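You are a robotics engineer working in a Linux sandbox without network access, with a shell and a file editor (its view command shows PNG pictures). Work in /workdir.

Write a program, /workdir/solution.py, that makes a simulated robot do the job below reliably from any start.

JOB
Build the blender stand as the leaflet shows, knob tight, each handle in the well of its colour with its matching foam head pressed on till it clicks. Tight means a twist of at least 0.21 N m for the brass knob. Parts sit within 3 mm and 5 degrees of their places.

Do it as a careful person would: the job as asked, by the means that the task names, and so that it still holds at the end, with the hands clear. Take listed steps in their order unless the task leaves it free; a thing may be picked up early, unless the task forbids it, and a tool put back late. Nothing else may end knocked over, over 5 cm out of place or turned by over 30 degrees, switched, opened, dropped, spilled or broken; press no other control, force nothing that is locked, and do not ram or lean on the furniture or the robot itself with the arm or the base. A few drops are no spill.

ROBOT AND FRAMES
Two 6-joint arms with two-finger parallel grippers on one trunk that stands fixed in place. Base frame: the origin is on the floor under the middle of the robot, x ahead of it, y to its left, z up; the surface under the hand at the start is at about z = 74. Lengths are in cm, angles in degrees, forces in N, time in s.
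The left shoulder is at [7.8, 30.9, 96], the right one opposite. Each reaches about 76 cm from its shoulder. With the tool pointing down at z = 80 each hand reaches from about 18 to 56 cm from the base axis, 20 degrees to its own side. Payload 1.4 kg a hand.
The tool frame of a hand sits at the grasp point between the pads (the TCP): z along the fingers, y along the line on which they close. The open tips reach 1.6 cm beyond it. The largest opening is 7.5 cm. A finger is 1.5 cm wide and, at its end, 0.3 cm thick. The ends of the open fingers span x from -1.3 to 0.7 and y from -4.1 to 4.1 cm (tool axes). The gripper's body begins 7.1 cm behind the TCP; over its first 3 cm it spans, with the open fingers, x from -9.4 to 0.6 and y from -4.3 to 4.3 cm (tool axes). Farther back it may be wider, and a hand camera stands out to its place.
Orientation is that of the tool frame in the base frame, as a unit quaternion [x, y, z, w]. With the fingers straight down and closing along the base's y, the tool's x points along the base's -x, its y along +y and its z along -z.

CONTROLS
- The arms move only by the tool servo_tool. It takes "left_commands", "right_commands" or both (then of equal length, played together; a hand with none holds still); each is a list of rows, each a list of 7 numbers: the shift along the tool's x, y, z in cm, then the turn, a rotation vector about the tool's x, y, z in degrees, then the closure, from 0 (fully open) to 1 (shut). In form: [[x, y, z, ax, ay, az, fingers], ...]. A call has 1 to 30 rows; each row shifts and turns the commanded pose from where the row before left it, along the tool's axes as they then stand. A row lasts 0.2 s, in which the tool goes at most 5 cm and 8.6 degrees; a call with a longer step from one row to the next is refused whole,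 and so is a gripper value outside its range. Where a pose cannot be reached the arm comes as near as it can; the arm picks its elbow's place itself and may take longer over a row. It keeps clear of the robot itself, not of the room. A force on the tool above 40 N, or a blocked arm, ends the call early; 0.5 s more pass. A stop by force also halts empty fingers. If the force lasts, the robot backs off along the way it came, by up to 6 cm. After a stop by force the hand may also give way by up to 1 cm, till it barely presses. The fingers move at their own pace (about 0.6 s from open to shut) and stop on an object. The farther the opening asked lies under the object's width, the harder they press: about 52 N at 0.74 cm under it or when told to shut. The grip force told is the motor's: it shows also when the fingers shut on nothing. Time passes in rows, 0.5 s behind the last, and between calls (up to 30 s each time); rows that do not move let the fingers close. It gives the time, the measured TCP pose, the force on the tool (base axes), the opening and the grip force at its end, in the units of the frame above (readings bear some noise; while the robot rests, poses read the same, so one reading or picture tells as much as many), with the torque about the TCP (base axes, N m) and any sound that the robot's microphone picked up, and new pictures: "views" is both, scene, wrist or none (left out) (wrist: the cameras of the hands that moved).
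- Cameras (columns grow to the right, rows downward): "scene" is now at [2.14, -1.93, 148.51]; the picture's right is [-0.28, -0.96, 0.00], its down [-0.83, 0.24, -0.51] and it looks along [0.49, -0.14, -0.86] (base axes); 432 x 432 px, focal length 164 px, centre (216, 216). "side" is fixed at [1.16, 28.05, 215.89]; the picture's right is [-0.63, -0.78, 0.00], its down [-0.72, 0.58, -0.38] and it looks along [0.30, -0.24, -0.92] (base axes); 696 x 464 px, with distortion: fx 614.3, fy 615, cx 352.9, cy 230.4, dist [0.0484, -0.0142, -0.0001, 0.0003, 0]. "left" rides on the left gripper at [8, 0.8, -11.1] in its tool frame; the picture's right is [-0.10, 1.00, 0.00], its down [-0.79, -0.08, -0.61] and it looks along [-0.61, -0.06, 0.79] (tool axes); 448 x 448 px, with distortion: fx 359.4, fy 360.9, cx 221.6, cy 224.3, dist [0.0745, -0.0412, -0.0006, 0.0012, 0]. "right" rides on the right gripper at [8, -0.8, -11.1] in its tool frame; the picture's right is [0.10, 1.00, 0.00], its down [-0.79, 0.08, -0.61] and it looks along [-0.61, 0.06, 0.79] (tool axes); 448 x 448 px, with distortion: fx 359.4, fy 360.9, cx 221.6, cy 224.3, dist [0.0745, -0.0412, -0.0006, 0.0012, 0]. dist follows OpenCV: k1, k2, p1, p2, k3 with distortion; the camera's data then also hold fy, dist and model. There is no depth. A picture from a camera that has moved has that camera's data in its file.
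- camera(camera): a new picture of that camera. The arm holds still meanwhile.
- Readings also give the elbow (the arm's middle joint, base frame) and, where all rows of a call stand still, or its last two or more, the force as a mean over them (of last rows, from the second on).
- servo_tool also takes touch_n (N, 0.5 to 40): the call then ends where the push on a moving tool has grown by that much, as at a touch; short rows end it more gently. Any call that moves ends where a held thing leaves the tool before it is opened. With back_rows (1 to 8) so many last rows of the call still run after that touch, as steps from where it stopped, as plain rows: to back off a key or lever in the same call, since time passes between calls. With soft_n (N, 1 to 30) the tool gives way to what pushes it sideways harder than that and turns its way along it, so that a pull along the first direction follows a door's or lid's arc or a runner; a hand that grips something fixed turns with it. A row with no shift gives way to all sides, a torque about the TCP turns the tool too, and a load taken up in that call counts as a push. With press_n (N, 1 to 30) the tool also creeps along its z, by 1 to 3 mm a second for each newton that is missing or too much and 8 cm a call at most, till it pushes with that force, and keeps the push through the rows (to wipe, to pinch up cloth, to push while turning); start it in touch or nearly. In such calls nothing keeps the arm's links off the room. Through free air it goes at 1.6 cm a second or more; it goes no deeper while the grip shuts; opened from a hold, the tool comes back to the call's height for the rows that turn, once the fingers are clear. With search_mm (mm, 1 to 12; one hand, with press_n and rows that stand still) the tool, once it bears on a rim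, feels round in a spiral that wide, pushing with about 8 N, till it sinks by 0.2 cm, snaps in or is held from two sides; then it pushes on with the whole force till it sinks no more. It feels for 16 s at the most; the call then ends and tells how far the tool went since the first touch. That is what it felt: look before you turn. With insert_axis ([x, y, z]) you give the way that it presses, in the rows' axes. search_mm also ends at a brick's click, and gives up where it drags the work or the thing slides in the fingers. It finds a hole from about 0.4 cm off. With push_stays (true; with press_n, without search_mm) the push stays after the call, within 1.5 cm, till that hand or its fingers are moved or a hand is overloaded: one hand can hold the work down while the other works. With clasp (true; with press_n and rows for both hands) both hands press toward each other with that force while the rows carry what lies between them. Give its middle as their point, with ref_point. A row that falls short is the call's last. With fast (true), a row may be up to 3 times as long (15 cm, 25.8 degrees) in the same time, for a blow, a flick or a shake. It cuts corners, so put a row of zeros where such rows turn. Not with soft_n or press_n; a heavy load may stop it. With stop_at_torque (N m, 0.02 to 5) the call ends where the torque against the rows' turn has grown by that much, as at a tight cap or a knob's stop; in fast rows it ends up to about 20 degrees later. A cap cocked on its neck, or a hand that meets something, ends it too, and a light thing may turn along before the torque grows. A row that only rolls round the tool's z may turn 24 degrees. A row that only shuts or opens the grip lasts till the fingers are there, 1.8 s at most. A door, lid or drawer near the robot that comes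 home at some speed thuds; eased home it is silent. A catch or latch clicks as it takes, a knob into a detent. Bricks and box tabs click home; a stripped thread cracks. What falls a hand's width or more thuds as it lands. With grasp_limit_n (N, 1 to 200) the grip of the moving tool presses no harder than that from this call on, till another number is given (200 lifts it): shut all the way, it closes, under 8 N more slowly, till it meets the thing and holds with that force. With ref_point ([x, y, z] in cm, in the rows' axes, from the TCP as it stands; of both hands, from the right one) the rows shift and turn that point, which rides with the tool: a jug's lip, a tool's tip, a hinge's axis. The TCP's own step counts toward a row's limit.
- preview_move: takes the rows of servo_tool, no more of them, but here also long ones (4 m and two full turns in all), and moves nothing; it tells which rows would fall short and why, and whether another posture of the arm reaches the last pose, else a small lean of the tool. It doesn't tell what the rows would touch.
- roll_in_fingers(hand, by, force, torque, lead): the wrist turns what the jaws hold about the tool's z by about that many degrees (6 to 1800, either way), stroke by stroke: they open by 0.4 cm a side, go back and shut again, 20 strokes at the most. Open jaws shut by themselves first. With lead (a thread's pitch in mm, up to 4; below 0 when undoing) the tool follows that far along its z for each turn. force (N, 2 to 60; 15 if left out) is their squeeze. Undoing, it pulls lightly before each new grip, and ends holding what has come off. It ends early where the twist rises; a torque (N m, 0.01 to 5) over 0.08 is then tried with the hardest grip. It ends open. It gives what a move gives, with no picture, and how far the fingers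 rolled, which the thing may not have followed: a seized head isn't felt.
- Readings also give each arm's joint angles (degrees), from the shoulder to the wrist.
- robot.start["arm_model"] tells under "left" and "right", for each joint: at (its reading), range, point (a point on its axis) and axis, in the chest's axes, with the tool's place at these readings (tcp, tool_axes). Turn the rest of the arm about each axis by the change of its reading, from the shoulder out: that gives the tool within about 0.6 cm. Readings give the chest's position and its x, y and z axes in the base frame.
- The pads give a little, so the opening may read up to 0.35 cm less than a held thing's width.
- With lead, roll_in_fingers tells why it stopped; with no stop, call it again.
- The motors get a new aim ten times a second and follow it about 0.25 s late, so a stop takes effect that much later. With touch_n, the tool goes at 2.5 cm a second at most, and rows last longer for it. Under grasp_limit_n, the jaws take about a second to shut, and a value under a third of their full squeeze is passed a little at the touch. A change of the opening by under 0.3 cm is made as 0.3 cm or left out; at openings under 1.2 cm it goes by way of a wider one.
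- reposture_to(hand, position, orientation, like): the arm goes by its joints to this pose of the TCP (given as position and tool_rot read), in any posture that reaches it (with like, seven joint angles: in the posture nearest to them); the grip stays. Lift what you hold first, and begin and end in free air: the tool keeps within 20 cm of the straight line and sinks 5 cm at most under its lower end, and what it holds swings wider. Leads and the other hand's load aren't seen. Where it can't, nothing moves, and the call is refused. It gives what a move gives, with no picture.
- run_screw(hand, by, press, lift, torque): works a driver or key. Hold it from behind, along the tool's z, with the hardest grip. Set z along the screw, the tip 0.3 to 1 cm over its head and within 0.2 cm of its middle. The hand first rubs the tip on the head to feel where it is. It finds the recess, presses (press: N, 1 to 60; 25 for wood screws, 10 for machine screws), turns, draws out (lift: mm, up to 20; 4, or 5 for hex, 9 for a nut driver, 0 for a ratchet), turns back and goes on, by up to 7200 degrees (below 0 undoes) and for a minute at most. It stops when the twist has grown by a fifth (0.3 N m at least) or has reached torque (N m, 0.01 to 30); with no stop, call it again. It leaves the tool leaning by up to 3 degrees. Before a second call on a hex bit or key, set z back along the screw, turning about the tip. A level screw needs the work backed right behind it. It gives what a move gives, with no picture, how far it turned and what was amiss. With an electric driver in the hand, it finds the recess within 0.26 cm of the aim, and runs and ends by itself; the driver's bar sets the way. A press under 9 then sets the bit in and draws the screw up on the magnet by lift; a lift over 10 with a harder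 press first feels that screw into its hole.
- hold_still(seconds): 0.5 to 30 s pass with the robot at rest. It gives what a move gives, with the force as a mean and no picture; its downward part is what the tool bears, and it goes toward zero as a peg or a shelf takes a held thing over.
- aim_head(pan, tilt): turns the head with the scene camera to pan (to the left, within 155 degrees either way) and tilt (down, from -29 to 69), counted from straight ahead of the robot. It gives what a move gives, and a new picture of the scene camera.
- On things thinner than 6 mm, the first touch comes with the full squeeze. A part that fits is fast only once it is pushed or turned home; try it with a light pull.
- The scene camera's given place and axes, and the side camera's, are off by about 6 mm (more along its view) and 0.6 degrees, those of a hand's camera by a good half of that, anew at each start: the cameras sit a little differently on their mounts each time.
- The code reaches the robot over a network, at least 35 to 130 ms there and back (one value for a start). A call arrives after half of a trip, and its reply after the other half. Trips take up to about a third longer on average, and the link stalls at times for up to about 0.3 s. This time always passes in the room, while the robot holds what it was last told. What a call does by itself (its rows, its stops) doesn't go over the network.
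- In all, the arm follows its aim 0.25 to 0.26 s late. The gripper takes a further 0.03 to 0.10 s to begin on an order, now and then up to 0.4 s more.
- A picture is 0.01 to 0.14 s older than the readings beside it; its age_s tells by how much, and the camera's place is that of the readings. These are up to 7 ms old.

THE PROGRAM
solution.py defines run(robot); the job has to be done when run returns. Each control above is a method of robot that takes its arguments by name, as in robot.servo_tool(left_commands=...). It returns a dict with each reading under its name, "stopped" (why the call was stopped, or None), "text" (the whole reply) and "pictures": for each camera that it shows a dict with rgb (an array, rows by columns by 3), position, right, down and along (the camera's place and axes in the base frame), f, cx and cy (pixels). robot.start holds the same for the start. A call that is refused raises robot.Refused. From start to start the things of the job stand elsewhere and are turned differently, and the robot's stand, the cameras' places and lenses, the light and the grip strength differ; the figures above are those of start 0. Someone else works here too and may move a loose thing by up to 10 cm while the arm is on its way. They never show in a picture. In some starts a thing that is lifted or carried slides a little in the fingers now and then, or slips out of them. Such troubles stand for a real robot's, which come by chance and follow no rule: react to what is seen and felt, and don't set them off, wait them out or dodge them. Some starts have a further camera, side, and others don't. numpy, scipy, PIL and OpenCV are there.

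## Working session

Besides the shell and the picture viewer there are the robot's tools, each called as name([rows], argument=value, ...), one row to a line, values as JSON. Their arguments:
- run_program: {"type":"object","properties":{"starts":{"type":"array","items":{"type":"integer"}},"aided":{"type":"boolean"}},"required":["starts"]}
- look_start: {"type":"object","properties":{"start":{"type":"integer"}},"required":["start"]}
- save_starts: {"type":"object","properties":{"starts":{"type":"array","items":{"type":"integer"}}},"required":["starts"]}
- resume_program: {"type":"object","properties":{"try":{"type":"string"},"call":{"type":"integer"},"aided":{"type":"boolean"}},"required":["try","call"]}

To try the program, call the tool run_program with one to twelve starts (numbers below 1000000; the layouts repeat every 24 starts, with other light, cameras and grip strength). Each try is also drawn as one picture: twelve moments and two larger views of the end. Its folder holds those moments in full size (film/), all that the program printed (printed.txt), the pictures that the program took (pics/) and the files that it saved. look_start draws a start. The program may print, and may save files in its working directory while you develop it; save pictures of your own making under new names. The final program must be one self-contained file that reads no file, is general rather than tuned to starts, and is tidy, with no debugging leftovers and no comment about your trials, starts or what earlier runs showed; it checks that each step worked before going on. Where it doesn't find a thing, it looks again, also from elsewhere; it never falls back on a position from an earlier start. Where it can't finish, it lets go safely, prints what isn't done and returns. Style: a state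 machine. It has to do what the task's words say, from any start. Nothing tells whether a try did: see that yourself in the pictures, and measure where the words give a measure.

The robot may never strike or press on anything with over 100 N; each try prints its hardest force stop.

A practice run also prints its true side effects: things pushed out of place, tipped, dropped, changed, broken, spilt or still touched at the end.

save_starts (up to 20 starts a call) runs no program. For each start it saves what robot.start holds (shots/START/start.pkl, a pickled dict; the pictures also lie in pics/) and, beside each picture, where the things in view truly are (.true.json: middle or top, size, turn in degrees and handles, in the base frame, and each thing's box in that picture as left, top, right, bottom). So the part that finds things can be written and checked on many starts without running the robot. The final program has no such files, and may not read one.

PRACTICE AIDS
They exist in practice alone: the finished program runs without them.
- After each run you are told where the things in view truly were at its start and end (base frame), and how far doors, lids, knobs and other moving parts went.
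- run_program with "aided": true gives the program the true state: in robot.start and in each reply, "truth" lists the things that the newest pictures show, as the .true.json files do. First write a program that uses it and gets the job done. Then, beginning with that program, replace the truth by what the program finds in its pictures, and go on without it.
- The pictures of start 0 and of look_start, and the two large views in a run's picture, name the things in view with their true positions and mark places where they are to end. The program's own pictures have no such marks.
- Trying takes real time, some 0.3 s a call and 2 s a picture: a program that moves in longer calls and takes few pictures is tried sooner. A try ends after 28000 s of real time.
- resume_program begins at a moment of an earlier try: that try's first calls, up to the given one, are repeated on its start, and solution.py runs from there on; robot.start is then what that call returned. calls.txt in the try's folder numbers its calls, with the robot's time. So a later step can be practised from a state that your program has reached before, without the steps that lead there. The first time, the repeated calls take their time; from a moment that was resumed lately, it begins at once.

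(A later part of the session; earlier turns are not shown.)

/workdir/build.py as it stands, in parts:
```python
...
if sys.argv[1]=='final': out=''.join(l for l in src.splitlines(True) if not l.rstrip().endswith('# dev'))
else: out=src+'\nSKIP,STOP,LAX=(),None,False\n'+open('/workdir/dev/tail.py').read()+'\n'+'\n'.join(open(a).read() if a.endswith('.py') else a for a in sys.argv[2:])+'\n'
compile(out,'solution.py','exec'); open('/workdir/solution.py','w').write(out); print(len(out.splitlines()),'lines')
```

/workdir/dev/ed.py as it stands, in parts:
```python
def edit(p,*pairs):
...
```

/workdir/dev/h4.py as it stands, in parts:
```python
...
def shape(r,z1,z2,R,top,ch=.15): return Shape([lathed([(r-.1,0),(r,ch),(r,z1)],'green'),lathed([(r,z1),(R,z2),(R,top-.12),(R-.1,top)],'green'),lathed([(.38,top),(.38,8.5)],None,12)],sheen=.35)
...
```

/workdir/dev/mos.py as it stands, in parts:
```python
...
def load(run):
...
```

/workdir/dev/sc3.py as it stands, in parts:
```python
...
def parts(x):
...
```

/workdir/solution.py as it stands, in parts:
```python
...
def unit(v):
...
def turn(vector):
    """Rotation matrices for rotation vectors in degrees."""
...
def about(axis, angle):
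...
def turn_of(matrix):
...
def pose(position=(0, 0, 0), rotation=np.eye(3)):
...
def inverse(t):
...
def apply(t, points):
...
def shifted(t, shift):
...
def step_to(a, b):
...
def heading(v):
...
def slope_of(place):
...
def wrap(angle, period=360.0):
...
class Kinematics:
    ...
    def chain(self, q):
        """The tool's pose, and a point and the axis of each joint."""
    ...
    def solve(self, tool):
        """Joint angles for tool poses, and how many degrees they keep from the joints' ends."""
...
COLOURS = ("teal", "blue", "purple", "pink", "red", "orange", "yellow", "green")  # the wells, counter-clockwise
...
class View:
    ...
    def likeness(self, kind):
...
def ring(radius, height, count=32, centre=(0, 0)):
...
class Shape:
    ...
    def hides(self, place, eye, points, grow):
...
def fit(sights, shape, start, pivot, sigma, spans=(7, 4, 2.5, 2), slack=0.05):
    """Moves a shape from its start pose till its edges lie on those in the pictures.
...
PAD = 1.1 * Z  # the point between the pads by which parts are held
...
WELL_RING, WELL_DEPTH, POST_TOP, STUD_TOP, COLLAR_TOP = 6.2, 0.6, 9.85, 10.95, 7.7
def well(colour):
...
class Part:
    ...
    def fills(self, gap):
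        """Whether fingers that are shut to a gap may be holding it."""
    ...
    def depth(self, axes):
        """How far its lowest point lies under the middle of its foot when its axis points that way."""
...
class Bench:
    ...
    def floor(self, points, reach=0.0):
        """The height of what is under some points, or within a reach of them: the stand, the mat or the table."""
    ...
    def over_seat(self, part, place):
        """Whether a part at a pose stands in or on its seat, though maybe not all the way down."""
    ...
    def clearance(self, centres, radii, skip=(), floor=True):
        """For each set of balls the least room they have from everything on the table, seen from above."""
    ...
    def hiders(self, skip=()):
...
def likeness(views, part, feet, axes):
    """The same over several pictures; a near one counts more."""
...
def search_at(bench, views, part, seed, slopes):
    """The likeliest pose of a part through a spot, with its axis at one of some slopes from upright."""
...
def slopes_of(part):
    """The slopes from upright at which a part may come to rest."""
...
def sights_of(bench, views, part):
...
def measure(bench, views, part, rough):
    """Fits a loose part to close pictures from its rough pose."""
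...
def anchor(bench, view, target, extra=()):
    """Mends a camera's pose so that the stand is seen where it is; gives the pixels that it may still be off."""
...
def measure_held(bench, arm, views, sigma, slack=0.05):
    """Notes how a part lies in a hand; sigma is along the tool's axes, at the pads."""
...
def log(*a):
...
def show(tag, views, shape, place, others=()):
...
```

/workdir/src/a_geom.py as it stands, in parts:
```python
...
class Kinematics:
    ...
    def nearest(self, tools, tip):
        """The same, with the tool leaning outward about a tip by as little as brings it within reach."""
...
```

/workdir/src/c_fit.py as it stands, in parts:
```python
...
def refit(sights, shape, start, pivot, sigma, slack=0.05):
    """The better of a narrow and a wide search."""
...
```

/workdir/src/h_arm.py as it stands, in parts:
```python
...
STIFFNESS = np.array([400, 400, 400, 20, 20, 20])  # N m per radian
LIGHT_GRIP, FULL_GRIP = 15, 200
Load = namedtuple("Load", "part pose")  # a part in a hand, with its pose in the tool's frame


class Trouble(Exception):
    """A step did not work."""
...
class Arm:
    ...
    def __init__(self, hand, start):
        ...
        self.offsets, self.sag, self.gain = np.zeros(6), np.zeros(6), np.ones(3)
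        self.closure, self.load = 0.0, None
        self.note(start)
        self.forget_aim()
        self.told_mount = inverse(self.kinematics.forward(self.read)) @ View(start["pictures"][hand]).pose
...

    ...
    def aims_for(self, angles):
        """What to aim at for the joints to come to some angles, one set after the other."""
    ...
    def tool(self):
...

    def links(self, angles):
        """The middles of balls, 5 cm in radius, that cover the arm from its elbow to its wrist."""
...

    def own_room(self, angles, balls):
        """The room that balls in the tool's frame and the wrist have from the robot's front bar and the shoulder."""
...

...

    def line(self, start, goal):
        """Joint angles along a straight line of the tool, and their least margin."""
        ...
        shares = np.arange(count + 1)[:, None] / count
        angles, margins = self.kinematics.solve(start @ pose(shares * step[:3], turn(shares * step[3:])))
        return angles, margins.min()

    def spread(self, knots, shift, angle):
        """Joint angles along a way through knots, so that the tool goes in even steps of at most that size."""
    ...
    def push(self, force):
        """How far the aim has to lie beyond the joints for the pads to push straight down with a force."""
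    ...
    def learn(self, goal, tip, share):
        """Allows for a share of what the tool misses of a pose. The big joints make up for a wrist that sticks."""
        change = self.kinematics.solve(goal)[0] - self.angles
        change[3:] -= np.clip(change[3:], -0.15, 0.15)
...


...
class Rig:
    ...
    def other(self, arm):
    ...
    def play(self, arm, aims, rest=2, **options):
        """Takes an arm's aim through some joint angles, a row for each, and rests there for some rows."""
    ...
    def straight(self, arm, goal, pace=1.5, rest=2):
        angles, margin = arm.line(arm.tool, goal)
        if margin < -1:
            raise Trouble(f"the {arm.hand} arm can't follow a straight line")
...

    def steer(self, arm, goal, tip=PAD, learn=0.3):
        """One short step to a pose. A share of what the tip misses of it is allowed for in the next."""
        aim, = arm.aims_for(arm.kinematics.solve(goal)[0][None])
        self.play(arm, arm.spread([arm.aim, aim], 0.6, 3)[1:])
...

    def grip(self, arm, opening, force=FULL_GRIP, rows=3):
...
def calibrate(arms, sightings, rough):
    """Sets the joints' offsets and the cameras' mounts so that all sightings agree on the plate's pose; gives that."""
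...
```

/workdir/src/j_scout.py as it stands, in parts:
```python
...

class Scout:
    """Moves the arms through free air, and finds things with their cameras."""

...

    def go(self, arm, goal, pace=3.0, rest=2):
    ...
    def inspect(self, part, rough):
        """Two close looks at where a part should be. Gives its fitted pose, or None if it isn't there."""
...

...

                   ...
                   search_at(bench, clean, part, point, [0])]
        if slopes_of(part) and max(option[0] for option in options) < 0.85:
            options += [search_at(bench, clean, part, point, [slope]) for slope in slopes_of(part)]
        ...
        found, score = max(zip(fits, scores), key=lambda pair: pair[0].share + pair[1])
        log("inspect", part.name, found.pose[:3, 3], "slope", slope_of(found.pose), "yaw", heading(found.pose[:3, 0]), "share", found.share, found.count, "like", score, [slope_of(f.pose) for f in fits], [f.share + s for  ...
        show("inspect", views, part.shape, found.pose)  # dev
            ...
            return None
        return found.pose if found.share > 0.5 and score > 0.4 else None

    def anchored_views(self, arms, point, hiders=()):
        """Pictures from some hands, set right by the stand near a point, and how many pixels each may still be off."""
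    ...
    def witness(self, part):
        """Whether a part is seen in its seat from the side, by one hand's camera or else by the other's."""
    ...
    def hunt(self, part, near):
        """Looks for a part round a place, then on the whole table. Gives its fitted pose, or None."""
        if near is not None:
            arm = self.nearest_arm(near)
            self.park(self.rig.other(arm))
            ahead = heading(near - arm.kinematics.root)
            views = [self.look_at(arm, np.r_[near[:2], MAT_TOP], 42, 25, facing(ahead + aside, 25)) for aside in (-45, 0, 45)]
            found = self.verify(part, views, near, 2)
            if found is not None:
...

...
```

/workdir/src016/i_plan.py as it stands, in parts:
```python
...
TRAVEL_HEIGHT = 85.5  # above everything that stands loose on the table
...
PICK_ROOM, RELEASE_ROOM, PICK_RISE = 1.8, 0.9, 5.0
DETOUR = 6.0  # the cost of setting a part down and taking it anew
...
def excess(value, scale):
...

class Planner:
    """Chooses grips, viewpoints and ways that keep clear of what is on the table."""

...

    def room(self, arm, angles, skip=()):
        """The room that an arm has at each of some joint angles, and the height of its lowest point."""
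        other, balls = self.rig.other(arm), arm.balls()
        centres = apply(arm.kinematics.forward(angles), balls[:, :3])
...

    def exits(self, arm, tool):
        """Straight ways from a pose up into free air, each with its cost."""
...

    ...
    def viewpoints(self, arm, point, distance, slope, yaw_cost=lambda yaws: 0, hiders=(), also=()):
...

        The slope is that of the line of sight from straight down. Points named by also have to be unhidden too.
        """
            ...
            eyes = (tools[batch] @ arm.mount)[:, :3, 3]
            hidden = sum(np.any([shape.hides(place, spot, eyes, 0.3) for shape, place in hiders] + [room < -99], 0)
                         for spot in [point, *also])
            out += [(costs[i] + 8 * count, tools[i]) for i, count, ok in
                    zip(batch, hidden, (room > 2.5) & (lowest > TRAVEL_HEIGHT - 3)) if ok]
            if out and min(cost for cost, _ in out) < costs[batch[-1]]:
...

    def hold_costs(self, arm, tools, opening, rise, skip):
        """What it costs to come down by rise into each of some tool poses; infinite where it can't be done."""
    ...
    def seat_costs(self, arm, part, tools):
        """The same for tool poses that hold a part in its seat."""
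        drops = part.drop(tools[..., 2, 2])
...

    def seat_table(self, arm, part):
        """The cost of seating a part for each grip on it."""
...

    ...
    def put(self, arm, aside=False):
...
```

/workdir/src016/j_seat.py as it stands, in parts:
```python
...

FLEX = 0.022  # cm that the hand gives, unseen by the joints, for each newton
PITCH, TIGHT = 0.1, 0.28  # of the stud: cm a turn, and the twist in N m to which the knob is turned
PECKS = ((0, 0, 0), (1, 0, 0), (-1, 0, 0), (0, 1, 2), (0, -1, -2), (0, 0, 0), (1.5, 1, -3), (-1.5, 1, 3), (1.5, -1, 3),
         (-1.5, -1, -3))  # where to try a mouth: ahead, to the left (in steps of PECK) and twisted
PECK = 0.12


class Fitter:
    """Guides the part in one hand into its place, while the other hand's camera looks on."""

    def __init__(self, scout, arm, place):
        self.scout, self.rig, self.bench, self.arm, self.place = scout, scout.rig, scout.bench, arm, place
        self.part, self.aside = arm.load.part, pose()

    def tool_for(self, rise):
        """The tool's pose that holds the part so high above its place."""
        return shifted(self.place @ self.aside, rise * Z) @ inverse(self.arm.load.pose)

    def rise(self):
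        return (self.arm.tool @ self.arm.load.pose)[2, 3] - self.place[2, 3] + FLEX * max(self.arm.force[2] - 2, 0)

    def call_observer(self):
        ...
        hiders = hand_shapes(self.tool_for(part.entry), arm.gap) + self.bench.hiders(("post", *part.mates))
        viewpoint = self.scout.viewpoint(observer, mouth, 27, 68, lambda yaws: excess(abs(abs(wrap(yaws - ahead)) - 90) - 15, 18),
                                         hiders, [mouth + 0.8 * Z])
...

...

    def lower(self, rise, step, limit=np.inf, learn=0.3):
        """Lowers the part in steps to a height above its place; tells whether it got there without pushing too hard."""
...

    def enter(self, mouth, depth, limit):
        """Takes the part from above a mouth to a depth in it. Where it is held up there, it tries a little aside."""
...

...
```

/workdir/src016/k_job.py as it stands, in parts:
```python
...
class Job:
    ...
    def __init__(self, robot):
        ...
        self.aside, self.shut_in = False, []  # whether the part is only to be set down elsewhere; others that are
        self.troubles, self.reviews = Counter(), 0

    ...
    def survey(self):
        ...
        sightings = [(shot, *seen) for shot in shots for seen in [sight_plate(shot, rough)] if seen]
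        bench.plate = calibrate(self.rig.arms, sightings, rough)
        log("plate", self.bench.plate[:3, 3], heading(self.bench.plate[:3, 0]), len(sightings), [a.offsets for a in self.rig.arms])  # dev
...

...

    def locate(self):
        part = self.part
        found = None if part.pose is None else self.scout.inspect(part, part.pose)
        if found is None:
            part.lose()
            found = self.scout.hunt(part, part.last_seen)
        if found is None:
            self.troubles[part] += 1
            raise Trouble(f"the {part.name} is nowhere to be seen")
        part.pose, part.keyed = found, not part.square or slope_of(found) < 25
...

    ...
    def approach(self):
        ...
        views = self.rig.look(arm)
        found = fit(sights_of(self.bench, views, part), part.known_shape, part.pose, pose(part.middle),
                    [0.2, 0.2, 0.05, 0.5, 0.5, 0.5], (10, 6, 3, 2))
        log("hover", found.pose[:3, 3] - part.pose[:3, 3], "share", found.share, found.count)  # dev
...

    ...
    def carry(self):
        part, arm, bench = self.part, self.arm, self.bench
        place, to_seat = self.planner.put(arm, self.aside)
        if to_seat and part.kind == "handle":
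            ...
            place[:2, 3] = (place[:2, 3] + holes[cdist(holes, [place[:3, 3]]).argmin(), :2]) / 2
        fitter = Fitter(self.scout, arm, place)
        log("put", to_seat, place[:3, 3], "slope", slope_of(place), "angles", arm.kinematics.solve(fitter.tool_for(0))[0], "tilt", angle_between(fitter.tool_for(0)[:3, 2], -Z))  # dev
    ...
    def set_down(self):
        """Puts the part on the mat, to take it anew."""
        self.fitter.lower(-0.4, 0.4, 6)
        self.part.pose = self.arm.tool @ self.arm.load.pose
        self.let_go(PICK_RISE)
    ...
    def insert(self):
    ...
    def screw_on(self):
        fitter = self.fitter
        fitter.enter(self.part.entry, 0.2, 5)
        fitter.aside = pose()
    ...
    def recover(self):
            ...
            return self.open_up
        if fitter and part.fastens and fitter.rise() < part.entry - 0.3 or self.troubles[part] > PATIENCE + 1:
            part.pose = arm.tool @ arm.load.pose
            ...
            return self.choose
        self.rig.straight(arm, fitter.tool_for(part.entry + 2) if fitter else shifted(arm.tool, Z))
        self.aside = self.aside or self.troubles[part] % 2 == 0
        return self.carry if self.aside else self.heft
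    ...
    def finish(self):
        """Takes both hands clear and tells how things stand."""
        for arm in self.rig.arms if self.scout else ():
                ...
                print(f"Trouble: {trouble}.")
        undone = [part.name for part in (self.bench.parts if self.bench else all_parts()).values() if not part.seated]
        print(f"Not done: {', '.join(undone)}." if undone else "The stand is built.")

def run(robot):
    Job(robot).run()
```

```bash
cd /workdir/dev; cat > /tmp/e5.py <<'E'
import sys; sys.path.insert(0,'/workdir/dev')
from ed import edit
edit('h_arm.py',
'''        self.closure, self.load = 0.0, None
''','''        self.closure, self.load = 0.0, None
        self.claims = []  # joint angles that it is about to take, and that the other arm has to keep clear of
''',
'''        angles, margins = self.kinematics.solve(start @ pose(shares * step[:3], turn(shares * step[3:])))''',
'''        angles, margins = self.kinematics.nearest(start @ pose(shares * step[:3], turn(shares * step[3:])), PAD)''',
'''    def line(self, start, goal):''','''    def angles_for(self, goal, tip=PAD):
        return self.kinematics.nearest(goal[None], tip)[0][0]

    def line(self, start, goal):''',
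'''        change = self.kinematics.solve(goal)[0] - self.angles''','''        change = self.angles_for(goal, tip) - self.angles''',
'''        if margin < -1:''','''        if margin < -2:''',
'''        aim, = arm.aims_for(arm.kinematics.solve(goal)[0][None])''','''        aim, = arm.aims_for(arm.angles_for(goal, tip)[None])''')
edit('i_plan.py',
('''        other, balls = self.rig.other(arm), arm.balls()''','''    def exits('''),
'''        other = self.rig.other(arm)
        centres, radii = arm.body(angles)
        room = np.minimum(self.bench.clearance(centres, radii, skip), arm.own_room(angles, arm.balls()))
        for theirs, sizes in map(other.body, [other.angles, *other.claims]):
            apart = cdist(centres.reshape(-1, 3), theirs).reshape(len(centres), len(radii), -1) - radii[:, None] - sizes
            apart -= np.where((radii[:, None] == LINK) & (sizes == LINK), 4, 1.5)
            room = np.minimum(room, apart.min((1, 2)))
        return room, (centres[..., 2] - radii).min(1)

''',
'''        The slope is that of the line of sight from straight down. Points named by also have to be unhidden too.''',
'''        The slope is that of the line of sight from straight down. Points named by also had better be unhidden too.''',
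'''            hidden = sum(np.any([shape.hides(place, spot, eyes, 0.3) for shape, place in hiders] + [room < -99], 0)
                         for spot in [point, *also])
            out += [(costs[i] + 8 * count, tools[i]) for i, count, ok in
                    zip(batch, hidden, (room > 2.5) & (lowest > TRAVEL_HEIGHT - 3)) if ok]''',
'''            extra = 10 * hidden(hiders, point, eyes) + sum(2 * hidden(hiders, spot, eyes) for spot in also)
            out += [(cost, tools[i]) for i, cost, ok in
                    zip(batch, costs[batch] + extra, (room > 2.2) & (lowest > TRAVEL_HEIGHT - 3)) if ok]''',
'''class Planner:''','''def hidden(hiders, point, eyes, grow=0.3):
    """From which of some places a point is hidden."""
    return np.any([shape.hides(place, point, eyes, grow) for shape, place in hiders] + [np.zeros(len(eyes), bool)], 0)


class Planner:''',
('''        """The same for tool poses that hold a part in its seat."""''','''    def seat_table('''),
'''        """The same for tool poses that hold a part in its seat, whose mouth the hand's camera had better see."""
        drops, skip = part.drop(tools[..., 2, 2]), (part.name, *part.mates)
        costs = excess(drops, 1.5) + self.hold_costs(arm, shifted(tools, drops[..., None] * Z), part.width + RELEASE_ROOM,
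                                                     part.entry + 1, skip)
        ok = costs < 3 * DETOUR
        if part.kind in ("handle", "head") and ok.any():
            mouth, eyes = self.bench.seat(part)[:3, 3] + part.entry * Z, (tools[ok] @ arm.mount)[:, :3, 3] + part.entry * Z
            near = [(other.shape, other.pose) for other in self.bench.parts.values()
                    if other.seated and other.name not in (*skip, "disc", "spacer")]
            slopes = np.degrees(np.arccos(unit(eyes - mouth)[:, 2]))
            costs[ok] += 1.5 * hidden(near, mouth, eyes, 0.6) + excess(50 - slopes, 8) * (part.kind == "head")
        return costs

''')
edit('h_arm.py',
('''    def links(self, angles):''','''    def own_room('''),
'''    def body(self, angles):
        """The middles and radii of balls that cover the hand, its load, and the arm up to its elbow."""
        tools, joints, _ = self.kinematics.chain(angles)
        elbow, bend, wrist = np.moveaxis(joints[..., 2:5, :], -2, 0)
        links = np.stack([elbow + (bend - elbow) * share for share in np.linspace(0, 1, 6)] + [wrist], -2)
        balls = self.balls()
        return np.concatenate([apply(tools, balls[:, :3]), links], -2), np.r_[balls[:, 3], [LINK] * 7]

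''',
'''LIGHT_GRIP, FULL_GRIP = 15, 200
''','''LIGHT_GRIP, FULL_GRIP = 15, 200
LINK = 5.0  # the radius of the forearm and the wrist
''')
edit('j_scout.py',
('''        if slopes_of(part) and max(option[0]''','''        log("inspect"'''),
'''
        def weighed(option):
            found = measure(bench, views, part, pose(option[1], swing(Z, option[2])))
            return found, likeness(clean, part, found.pose[None, :3, 3], found.pose[None, :3, 2])[0]

        fits = [weighed(option) for option in options]
        if max(found.share + score for found, score in fits) < 1.75:
            fits += [weighed(search_at(bench, clean, part, point, [slope])) for slope in slopes_of(part)]
        found, score = max(fits, key=lambda pair: pair[0].share + pair[1])
''',
'''[slope_of(f.pose) for f in fits], [f.share + s for f, s in zip(fits, scores)])''','''[slope_of(f.pose) for f, s in fits], [f.share + s for f, s in fits])''',
'''        return found.pose if found.share > 0.5 and score > 0.4 else None''',
'''        sunk = found.pose[2, 3] - part.depth(found.pose[:3, 2]) < bench.floor(found.pose[:3, 3], -2) - 1
        if sunk and not bench.over_seat(part, found.pose):
            return None
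        return found.pose if found.share > 0.5 and found.count >= 25 and score > 0.4 else None''',
'''        """Looks for a part round a place, then on the whole table. Gives its fitted pose, or None."""
''','''        """Looks for a part round a place, then on the whole table. Gives its fitted pose, or None."""
        seat = self.bench.seat(part)
        for rise in (0.3, part.entry) if near is not None and np.hypot(*(near - seat[:3, 3])[:2]) < 3 else ():
            found = self.inspect(part, shifted(seat, rise * Z))
            if found is not None:
                return found
''')
edit('j_seat.py',
('''FLEX = 0.022''','''    def tool_for'''),
'''FLEX = 0.022  # cm that the hand gives, unseen by the joints, for each newton
WELL_MOUTH = 0.7  # how high above its seat a handle stands if it misses its well
PITCH, TIGHT = 0.1, 0.3  # of the stud: cm a turn, and the twist in N m to which the knob is turned
PECKS = ((0, 0, 0), (0, 0, 0), (1, 0, 0), (-1, 0, 0), (0, 1, 2), (0, -1, -2), (0, 0, 0), (1.4, 1, -3), (-1.4, 1, 3),
         (1.4, -1, 3), (-1.4, -1, -3))  # where to try a mouth: ahead, to the left (in steps of PECK) and twisted
PECK = 0.12


class Fitter:
    """Guides the part in one hand into its place, while the other hand's camera looks on."""

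    def __init__(self, scout, arm, place):
        self.scout, self.rig, self.bench, self.arm = scout, scout.rig, scout.bench, arm
        self.part, self.aside, self.on_plate = arm.load.part, pose(), inverse(scout.bench.plate) @ place

    @property
    def place(self):
        return self.bench.plate @ self.on_plate

''',
('''        viewpoint = self.scout.viewpoint(observer''','''    def lower('''),
'''        arm.claims = [arm.angles_for(self.tool_for(rise)) for rise in (-0.5, part.entry / 2, part.entry + 4)]
        try:
            viewpoint = self.scout.viewpoint(observer, mouth, 27, 68, across(ahead), hiders,
                                             [mouth + 0.8 * Z, *(mouth + ring(1.2, 0.3, 4))])
        finally:
            arm.claims = []
        log("observer", wrap(heading(mouth - (viewpoint @ observer.mount)[:3, 3]) - ahead), (viewpoint @ observer.mount)[:3, 3] - mouth)  # dev
        self.scout.go(observer, viewpoint)

    def sight(self):
        """Looks at the held part and the stand, and notes how the part is held. Gives how far it is from its place."""
        arm, part, bench = self.arm, self.part, self.bench
        held = (part.shape, arm.tool @ arm.load.pose)
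        views, slack = self.scout.anchored_views([arm, self.rig.other(arm)], self.place[:3, 3] + part.entry * Z, [held])
        if part.kind == "handle":
            self.find_hole(views, slack, held)
        elif part.kind == "head":
            self.find_pin(views, slack, held)
        was = arm.tool @ arm.load.pose  # dev
        found = measure_held(bench, arm, views, [0.3, 0.3, 0.3, 3, 4, 3], slack)
        show("sight", views, part.shape, found.pose, bench.hiders())  # dev
        log("  sight: change", step_to(was, found.pose), "share", found.share, found.count, "at", step_to(self.place, found.pose), slack)  # dev
        return step_to(self.place, found.pose)

    def find_hole(self, views, slack, held):
        """A handle's place lies between its well and the hole in the disc, which has some play on the post."""
        bench, disc = self.bench, self.bench.parts["disc"]
        sights = [(view, hiders + [held]) for view, hiders in sights_of(bench, views, disc)]
        found = fit(sights, disc.shape, disc.pose, disc.pose, [0.03, 0.03, 0.03, 0.1, 0.1, 1], (5, 3, 2), slack)
        if found.share > 0.5:
            disc.pose = found.pose
        holes = apply(inverse(bench.plate) @ disc.pose, [well(colour) for colour in COLOURS])
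        self.on_plate[:2, 3] = (self.part.seat + holes[cdist(holes, [self.part.seat]).argmin()])[:2] / 2

    def find_pin(self, views, slack, held):
        """A head's place is on its handle, which may lean a little in its well."""
        bench, handle = self.bench, self.bench.parts[self.part.mates[0]]
        sights = [(view, hiders + [held]) for view, hiders in sights_of(bench, views, handle)]
        found = refit(sights, handle.shape, handle.pose, bench.seat(handle), [0.05, 0.05, 0.1, 1.5, 1.5, 0.01], slack)
        log("  handle", step_to(bench.seat(handle), found.pose)[:5], found.share, found.count)  # dev
        if found.share < 0.35:
            raise Trouble(f"the {handle.name} isn't seen in its well")
        handle.pose, top = found.pose, apply(found.pose, COLLAR_TOP * Z)
        self.on_plate[:3, 3] = apply(inverse(bench.plate), top)
        for k, sight in enumerate(sights):
            if slack[k] == UNANCHORED:
                slack[k] = anchor(sight, handle.shape, handle.pose, top)

''',
('''    def enter(''',None),
'''    def pecks(self, mouth):
        """Lifts the part clear of a mouth for one try after the other, each after a new look and a little aside."""
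        ahead = about(Z, heading(self.place[:3, 3] - self.arm.kinematics.root) - heading(self.place[:3, 0]))
        for count, (x, y, twist) in enumerate(PECKS):
            self.aside = pose(ahead @ [x * PECK, y * PECK, 0], about(Z, twist * self.part.square))
            if count:
                log("  PECK", count)  # dev
                self.lower(mouth + 0.8, 0.6)
                self.sight()
            yield count
        raise Trouble(f"the {self.part.name} doesn't go into its place")

    def enter(self, mouth, depth, limit):
        """Takes the part from above a mouth to a depth in it."""
        for _ in self.pecks(mouth):
            if self.rise() > mouth - depth and self.lower(mouth + 0.3, 0.3, limit):
                self.lower(mouth - depth - 0.6, 0.25, limit)
            if self.rise() < mouth - depth:
                break
        self.aside = pose(self.aside[:3, 3] / 2)

    def slide_on(self):
        """Takes a part with a square bore down the post."""
        self.enter(POST_TOP - self.part.seat[2], 0.7, 11)
        drop = self.part.drop(self.arm.tool[2, 2])
        self.lower(drop if drop else -0.3, 0.6, 12, 0.15)

    def sink(self):
        """Takes a handle through its hole in the disc and into its well."""
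        self.enter(self.part.entry, 0.7, 7)
        self.lower(min(self.rise(), WELL_MOUTH + 0.7), 0.6, 9, 0.15)
        self.enter(WELL_MOUTH, 0.27, 7)
        self.lower(-0.5, 0.3, 6)

    def press_on(self):
        """Sets a head on its pin and presses it home."""
        part, self.rig.said = self.part, ""
        for count in self.pecks(part.entry):
            if self.lower(min(self.rise(), part.entry + 0.3), 0.3, 6):
                self.lower(-0.4, 0.2, 5)
            if self.press(10 + count / 2) or part.fast:
                part.fast = True
                return

    def press(self, gentle):
        """Presses a head till it clicks. It would tip over on the pin's end, so there the push stays gentle."""
        arm, rig, base, miss = self.arm, self.rig, self.arm.aim, None
        for force in range(4, 52, 4):
            if "snap" in rig.said or arm.force[2] > 30 or arm.force[2] > gentle and self.rise() > 0.45 and miss is None:
                break
            if arm.force[2] > gentle + 2 and miss is None:
                miss = self.sight()
            if miss is not None and (miss[2] > 0.4 or np.hypot(*miss[:2]) > 0.2):
                break
            rig.play(arm, [base + arm.push(force)])
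            log("   press", force, step_to(self.place, arm.tool @ arm.load.pose), "F", arm.force, "gap", arm.gap, "rise", self.rise())  # dev
        home = "snap" in rig.said or arm.force[2] > 25 and (abs(self.sight()[:5]) < [0.25, 0.25, 0.2, 8, 8]).all()
        rig.play(arm, arm.spread([arm.aim, base], 0.4, 2)[1:] if force > 4 else [base])
        return home


class Turner:
    """Turns the knob on its stud, stroke by stroke."""

    def __init__(self, rig, planner, arm, tool):
        self.rig, self.arm, self.part = rig, arm, planner.bench.parts["knob"]
        self.axis, self.tool, self.yaw, self.turned = planner.bench.seat(self.part)[:3, 3], tool, 0.0, 0.0
        self.drags = [0.1]  # the twist that the joints' friction feigns
        yaws = np.arange(-60.0, 61, 5)
        tools = self.tools(yaws)
        free = planner.hold_costs(arm, tools, self.part.width + RELEASE_ROOM, 0, ("knob", *self.part.mates)) < 7
        blocked = np.r_[-65, yaws[~free & (yaws != 0)], 65]
        self.end, self.start = blocked[blocked < 0].max() + 5, blocked[blocked > 0].min() - 5
        log("  turner", self.start, self.end)  # dev
        if self.start - self.end < 10:
            raise Trouble("no room to turn the knob")

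    def tools(self, yaws):
        return pose(self.axis - self.turned / 360 * PITCH * Z, about(Z, yaws)) @ pose(-self.axis) @ self.tool

    def twist(self):
        """The torque about the stud against the hand's turn."""
        return (self.arm.torque + np.cross((self.arm.tool[:3, 3] - self.axis) / 100, self.arm.force))[2]

    def swing(self, yaw, step, **options):
        yaws = np.linspace(self.yaw, yaw, math.ceil(abs(yaw - self.yaw) / step) + 2)[1:]
        knots = self.arm.spread([self.arm.angles, *self.arm.kinematics.solve(self.tools(yaws))[0]], 1.0, step)
        try:
            self.rig.play(self.arm, self.arm.aims_for(knots[1:]), **options)
        finally:
            self.yaw = turn_of(self.arm.tool[:3, :3] @ self.tool[:3, :3].T)[2]

    def regrip(self, force):
        self.rig.grip(self.arm, self.part.width + RELEASE_ROOM, rows=1)
        self.swing(self.start, 7)
        self.arm.learn(self.tools(self.start), PAD, 0.3)
        self.rig.steer(self.arm, self.tools(self.start))
        self.rig.grip(self.arm, 0, force, rows=1)
        if not self.part.fills(self.arm.gap):
            raise Trouble("the fingers missed the knob")

    def stroke(self):
        """Turns on till the stroke ends; tells whether the twist has grown before that."""
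        start, stopped = self.yaw, False
        try:
            self.swing(self.end, 6, stop_at_torque=0.18)
            self.drags.append(self.twist())
        except Stopped as stop:
            if "torque" not in str(stop):
                raise
            stopped = True
        self.turned += start - self.yaw
        self.part.fast = self.part.fast or self.turned > 180
        log("  stroke", self.turned, stopped, "twist", self.twist(), "F", self.arm.force, "miss", step_to(self.tools(self.yaw), self.arm.tool), "gap", self.arm.gap)  # dev
        return stopped

    def wring(self):
        """Turns on by small steps, pressing the stand to the mat so it stays; tells whether the knob has got tight."""
        arm, press, drag, twists = self.arm, self.arm.push(12), max(np.median(self.drags), 0.1), [0]
        for yaw in np.arange(self.yaw, max(self.end, self.yaw - 24), -0.6):
            aim, = arm.aims_for(arm.angles_for(self.tools(yaw))[None])
            self.rig.play(arm, [aim + press])
            twists.append(self.twist() - drag)
            if min(twists[-2:]) > TIGHT:
                break
        log("  wring", twists, "drag", drag, "F", arm.force, "turned", self.yaw - turn_of(arm.tool[:3, :3] @ self.tool[:3, :3].T)[2])  # dev
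        self.rig.play(arm, [aim])
        self.yaw = yaw
        return min(twists[-2:]) > TIGHT or np.median(twists[-9:]) > 0.8 * TIGHT

    def tighten(self):
        """Runs the knob down with a light grip, and makes it tight with the hardest."""
        self.rig.grip(self.arm, 0, LIGHT_GRIP, rows=1)
        for _ in range(math.ceil(9 * 360 / (self.start - self.end)) + 8):
            if self.stroke():
                self.regrip(FULL_GRIP)
                if self.wring():
                    return
            self.regrip(LIGHT_GRIP)
        raise Trouble("the knob doesn't get tight")
''')
edit('j_scout.py','''class Scout:''','''def across(yaw):
    """A cost for the yaws of a camera that should look across a direction, from either side."""
    return lambda yaws: excess(abs(abs(wrap(yaws - yaw)) - 90) - 15, 18)


class Scout:''')
edit('k_job.py',
'''        bench.plate = calibrate(''','''        bench.frame = bench.plate = calibrate(''',
'''    def locate(self):
        part = self.part
''','''    def locate(self):
        """Takes a close look at the part. After trouble with a head, its handle is looked at first."""
        part = self.part
        if part.kind == "head" and self.troubles[part] > self.handle_checks[part]:
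            self.handle_checks[part], handle = self.troubles[part], self.bench.parts[part.mates[0]]
            if handle.seated and not part.fast and not self.scout.witness(handle):
                handle.seated = False
                return self.choose
''',
'''        self.troubles, self.reviews = Counter(), 0''','''        self.troubles, self.handle_checks, self.reviews = Counter(), Counter(), 0''',
'''        found = fit(sights_of(self.bench, views, part), part.known_shape, part.pose, pose(part.middle),
                    [0.2, 0.2, 0.05, 0.5, 0.5, 0.5], (10, 6, 3, 2))''',
'''        found = refit(sights_of(self.bench, views, part), part.known_shape, part.pose, pose(part.middle),
                      [0.4, 0.4, 0.3, 1.5, 1.5, 1.5])''',
('''        part, arm, bench = self.part, self.arm, self.bench
        place, to_seat''','''        fitter = Fitter(self.scout, arm, place)'''),
'''        part, arm = self.part, self.arm
        place, to_seat = self.planner.put(arm, self.aside)
''',
'''        self.fitter.lower(-0.4, 0.4, 6)
''','''        self.fitter.touch_down()
''',
'''        fitter.enter(self.part.entry, 0.2, 5)''','''        fitter.enter(self.part.entry, 0.35, 5)''',
('''        if fitter and part.fastens''','''        self.rig.straight(arm, fitter.tool_for'''),
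'''        if part.fast:
            part.pose = arm.tool @ arm.load.pose
            self.let_go(3)
            return self.check if part.kind == "head" else self.choose
''',
'''        self.aside = self.aside or self.troubles[part] % 2 == 0''','''        self.aside = self.aside or self.troubles[part] % 2 == 0 or self.troubles[part] >= PATIENCE''',
('''        """Takes both hands clear''','''        undone = ['''),
'''        """Sets down what is still held, takes both hands clear and tells how things stand."""
        for arm, step in itertools.product(self.rig.arms if self.scout else (), (self.unload, self.open, self.scout.park)):
            try:
                step(arm)
            except Trouble as trouble:
                print(f"Trouble: {trouble}.")
''',
'''

def run(robot):''','''
    def unload(self, arm):
        if arm.load is not None and not arm.load.part.fast:
            held = arm.tool @ arm.load.pose
            height = held[2, 3] - arm.load.part.depth(held[:3, 2]) - self.bench.floor(held[:3, 3])
            Fitter(self.scout, arm, shifted(held, -height * Z)).touch_down()

    def open(self, arm):
        arm.load = None
        if arm.closure == 1:
            self.rig.grip(arm, arm.gap + RELEASE_ROOM)


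def run(robot):''')
edit('k_job.py',
'''        for arm, step in itertools.product(self.rig.arms if self.scout else (), (self.unload, self.open, self.scout.park)):''',
'''        for arm, step in itertools.product(self.rig.arms, (self.unload, self.open, self.scout.park)) if self.scout else ():''')
edit('j_seat.py','''    def pecks(self''','''    def touch_down(self):
        if self.lower(min(self.rise(), 1.2), 0.6, 14):
            self.lower(-0.9, 0.3, 6)

    def pecks(self''')
E
python /tmp/e5.py && cd .. && python build.py dev && python -m pyflakes solution.py 2>/dev/null | head; sed -n 1,60p src/j_scout.py | grep -n "hiders" ; cd dev; (python t3.py 0 1 2 3 4 5 6 7 8 9 10 11 > /tmp/a &  python t3.py 12 13 14 15 16 17 18 19 20 21 22 23 > /tmp/b; wait; cat /tmp/a /tmp/b)
```

```text
2410 lines
0 [46. -7.] sleeve l c17 t32 DOWN10 7s
1 [56. -7.] knob l c6 t55; teal handle r c5 t60; orange head r c12 t37 6s
2 [51. -2.] sleeve l c11 t46 DOWN5; green handle r c8 t65 4s
3 [51. -7.] green handle r c6 t60 2s
4 [46. -7.] teal handle l c5 t15 3s
5 [46. -7.]  3s
6 [56. -2.] teal handle r c5 t60 2s
7 [46.  3.]  3s
8 [61. -2.] teal handle l c10 t75 2s
9 [51.  3.] knob l c7 t20 2s
10 [51.  8.]  2s
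11 [51. -2.] yellow head r c27 t45 DOWN100 7s
12 [46.  3.]  3s
13 [ 46. -12.]  3s
14 [51. -2.] spacer l c10 t55; sleeve l c25 t44 DOWN90; knob l c6 t15 DOWN0; green handle r c5 t60 10s
15 [56. -2.] knob BLOCKED by blue handle; teal handle l c11 t25 DOWN0 11s
16 [61.  8.] knob BLOCKED by yellow handle; teal handle l c20 t50 DOWN0; green handle r c5 t60; orange head BLOCKED by None; green head r c5 t55 13s
17 [ 46. -12.] sleeve r c7 t42 DOWN0 6s
18 [46. -2.]  3s
19 [51. -7.] spacer l c7 t15 DOWN0; knob l c5 t30 5s
20 [51.  3.]  2s
21 [46. -7.]  3s
22 [ 56. -12.] EARLY yellow head c11 t45 5s
23 [46. -7.]  2s
```

```bash
cd /workdir && ls && wc -l src/*.py && cat build.py && cat dev/tail.py
```

```text
build.py
d16a.pkl
d16b.pkl
dev
dhandle.pkl
dhead.pkl
dhov.pkl
dsnap.pkl
lg.sh
mont.py
pics
runs
shots
solution.py
src
src016
start0
sv
up.py
v
   195 src/a_geom.py
   123 src/b_view.py
   187 src/c_fit.py
    31 src/d_hand.py
   178 src/e_parts.py
   168 src/f_bench.py
   202 src/g_find.py
   116 src/g_measure.py
   254 src/h_arm.py
   249 src/i_plan.py
   147 src/j_scout.py
   240 src/j_seat.py
   277 src/k_job.py
  2367 total
import sys,glob,re
# build.py final | build.py dev [extra python lines...]
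src=''.join(open(f).read() for f in sorted(glob.glob('/workdir/src/*.py')))
if sys.argv[1]=='final': out=''.join(l for l in src.splitlines(True) if not l.rstrip().endswith('# dev'))
else: out=src+'\nSKIP,STOP,LAX=(),None,False\n'+open('/workdir/dev/tail.py').read()+'\n'+'\n'.join(open(a).read() if a.endswith('.py') else a for a in sys.argv[2:])+'\n'
compile(out,'solution.py','exec'); open('/workdir/solution.py','w').write(out); print(len(out.splitlines()),'lines')


import pickle, os, re, time, traceback
np.set_printoptions(precision=2, suppress=True, linewidth=200)
DEV = {"n": 0, "t0": time.process_time(), "show": None}
def _f(a):
    if isinstance(a, (float, np.floating)): return "%.2f" % a
    if isinstance(a, (list, tuple)): return "[" + " ".join(_f(x) for x in a) + "]"
    if isinstance(a, np.ndarray): return "[" + " ".join(_f(float(x)) for x in a.ravel()) + "]"
    return str(a)
def log(*a):
    if DEV.get("file"): print("%4d" % DEV["n"], *map(_f, a), file=DEV["file"], flush=True)
    else: print("%4d" % DEV["n"], *map(_f, a))
def show(tag, views, shape, place, others=()):
    if DEV["show"]: DEV["show"](tag, views, shape, place, others)
class Recorder:
    def __init__(s, robot):
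        s.robot, s.start, s.Refused, s.log = robot, robot.start, robot.Refused, []
        s.keep("start", {}, robot.start)
    def keep(s, name, kw, r):
        r = dict(r); r["pictures"] = {c: {k: v for k, v in p.items() if k != "rgb"} for c, p in (r.get("pictures") or {}).items()}
        s.log.append((name, kw, r))
    def __getattr__(s, name):
        def call(**kw):
            r = getattr(s.robot, name)(**kw); DEV["n"] += 1; s.keep(name, kw, r)
            extra = [l for l in r["text"].split("\n") if not re.match(r"(t:|left|right|chest|head pan)", l)]
            if extra or r["stopped"]: log("   TEXT", r["stopped"], extra)
            return r
        return call
def run(robot):
    rec = Recorder(robot); DEV["file"] = open("log.txt", "w")
    import builtins; globals()["print"] = lambda *a, **k: builtins.print(*a, **k) if k else log("PRINT", *a)
    try:
        job = Job(rec); DEV["job"] = job; job.run()
    except Exception:
        log("CRASH", traceback.format_exc()); builtins.print("CRASH")
    finally:
        log("cpu", time.process_time() - DEV["t0"], "sim", rec.log[-1][2]["t"])
        pickle.dump(rec.log, open("log.pkl", "wb"))
```

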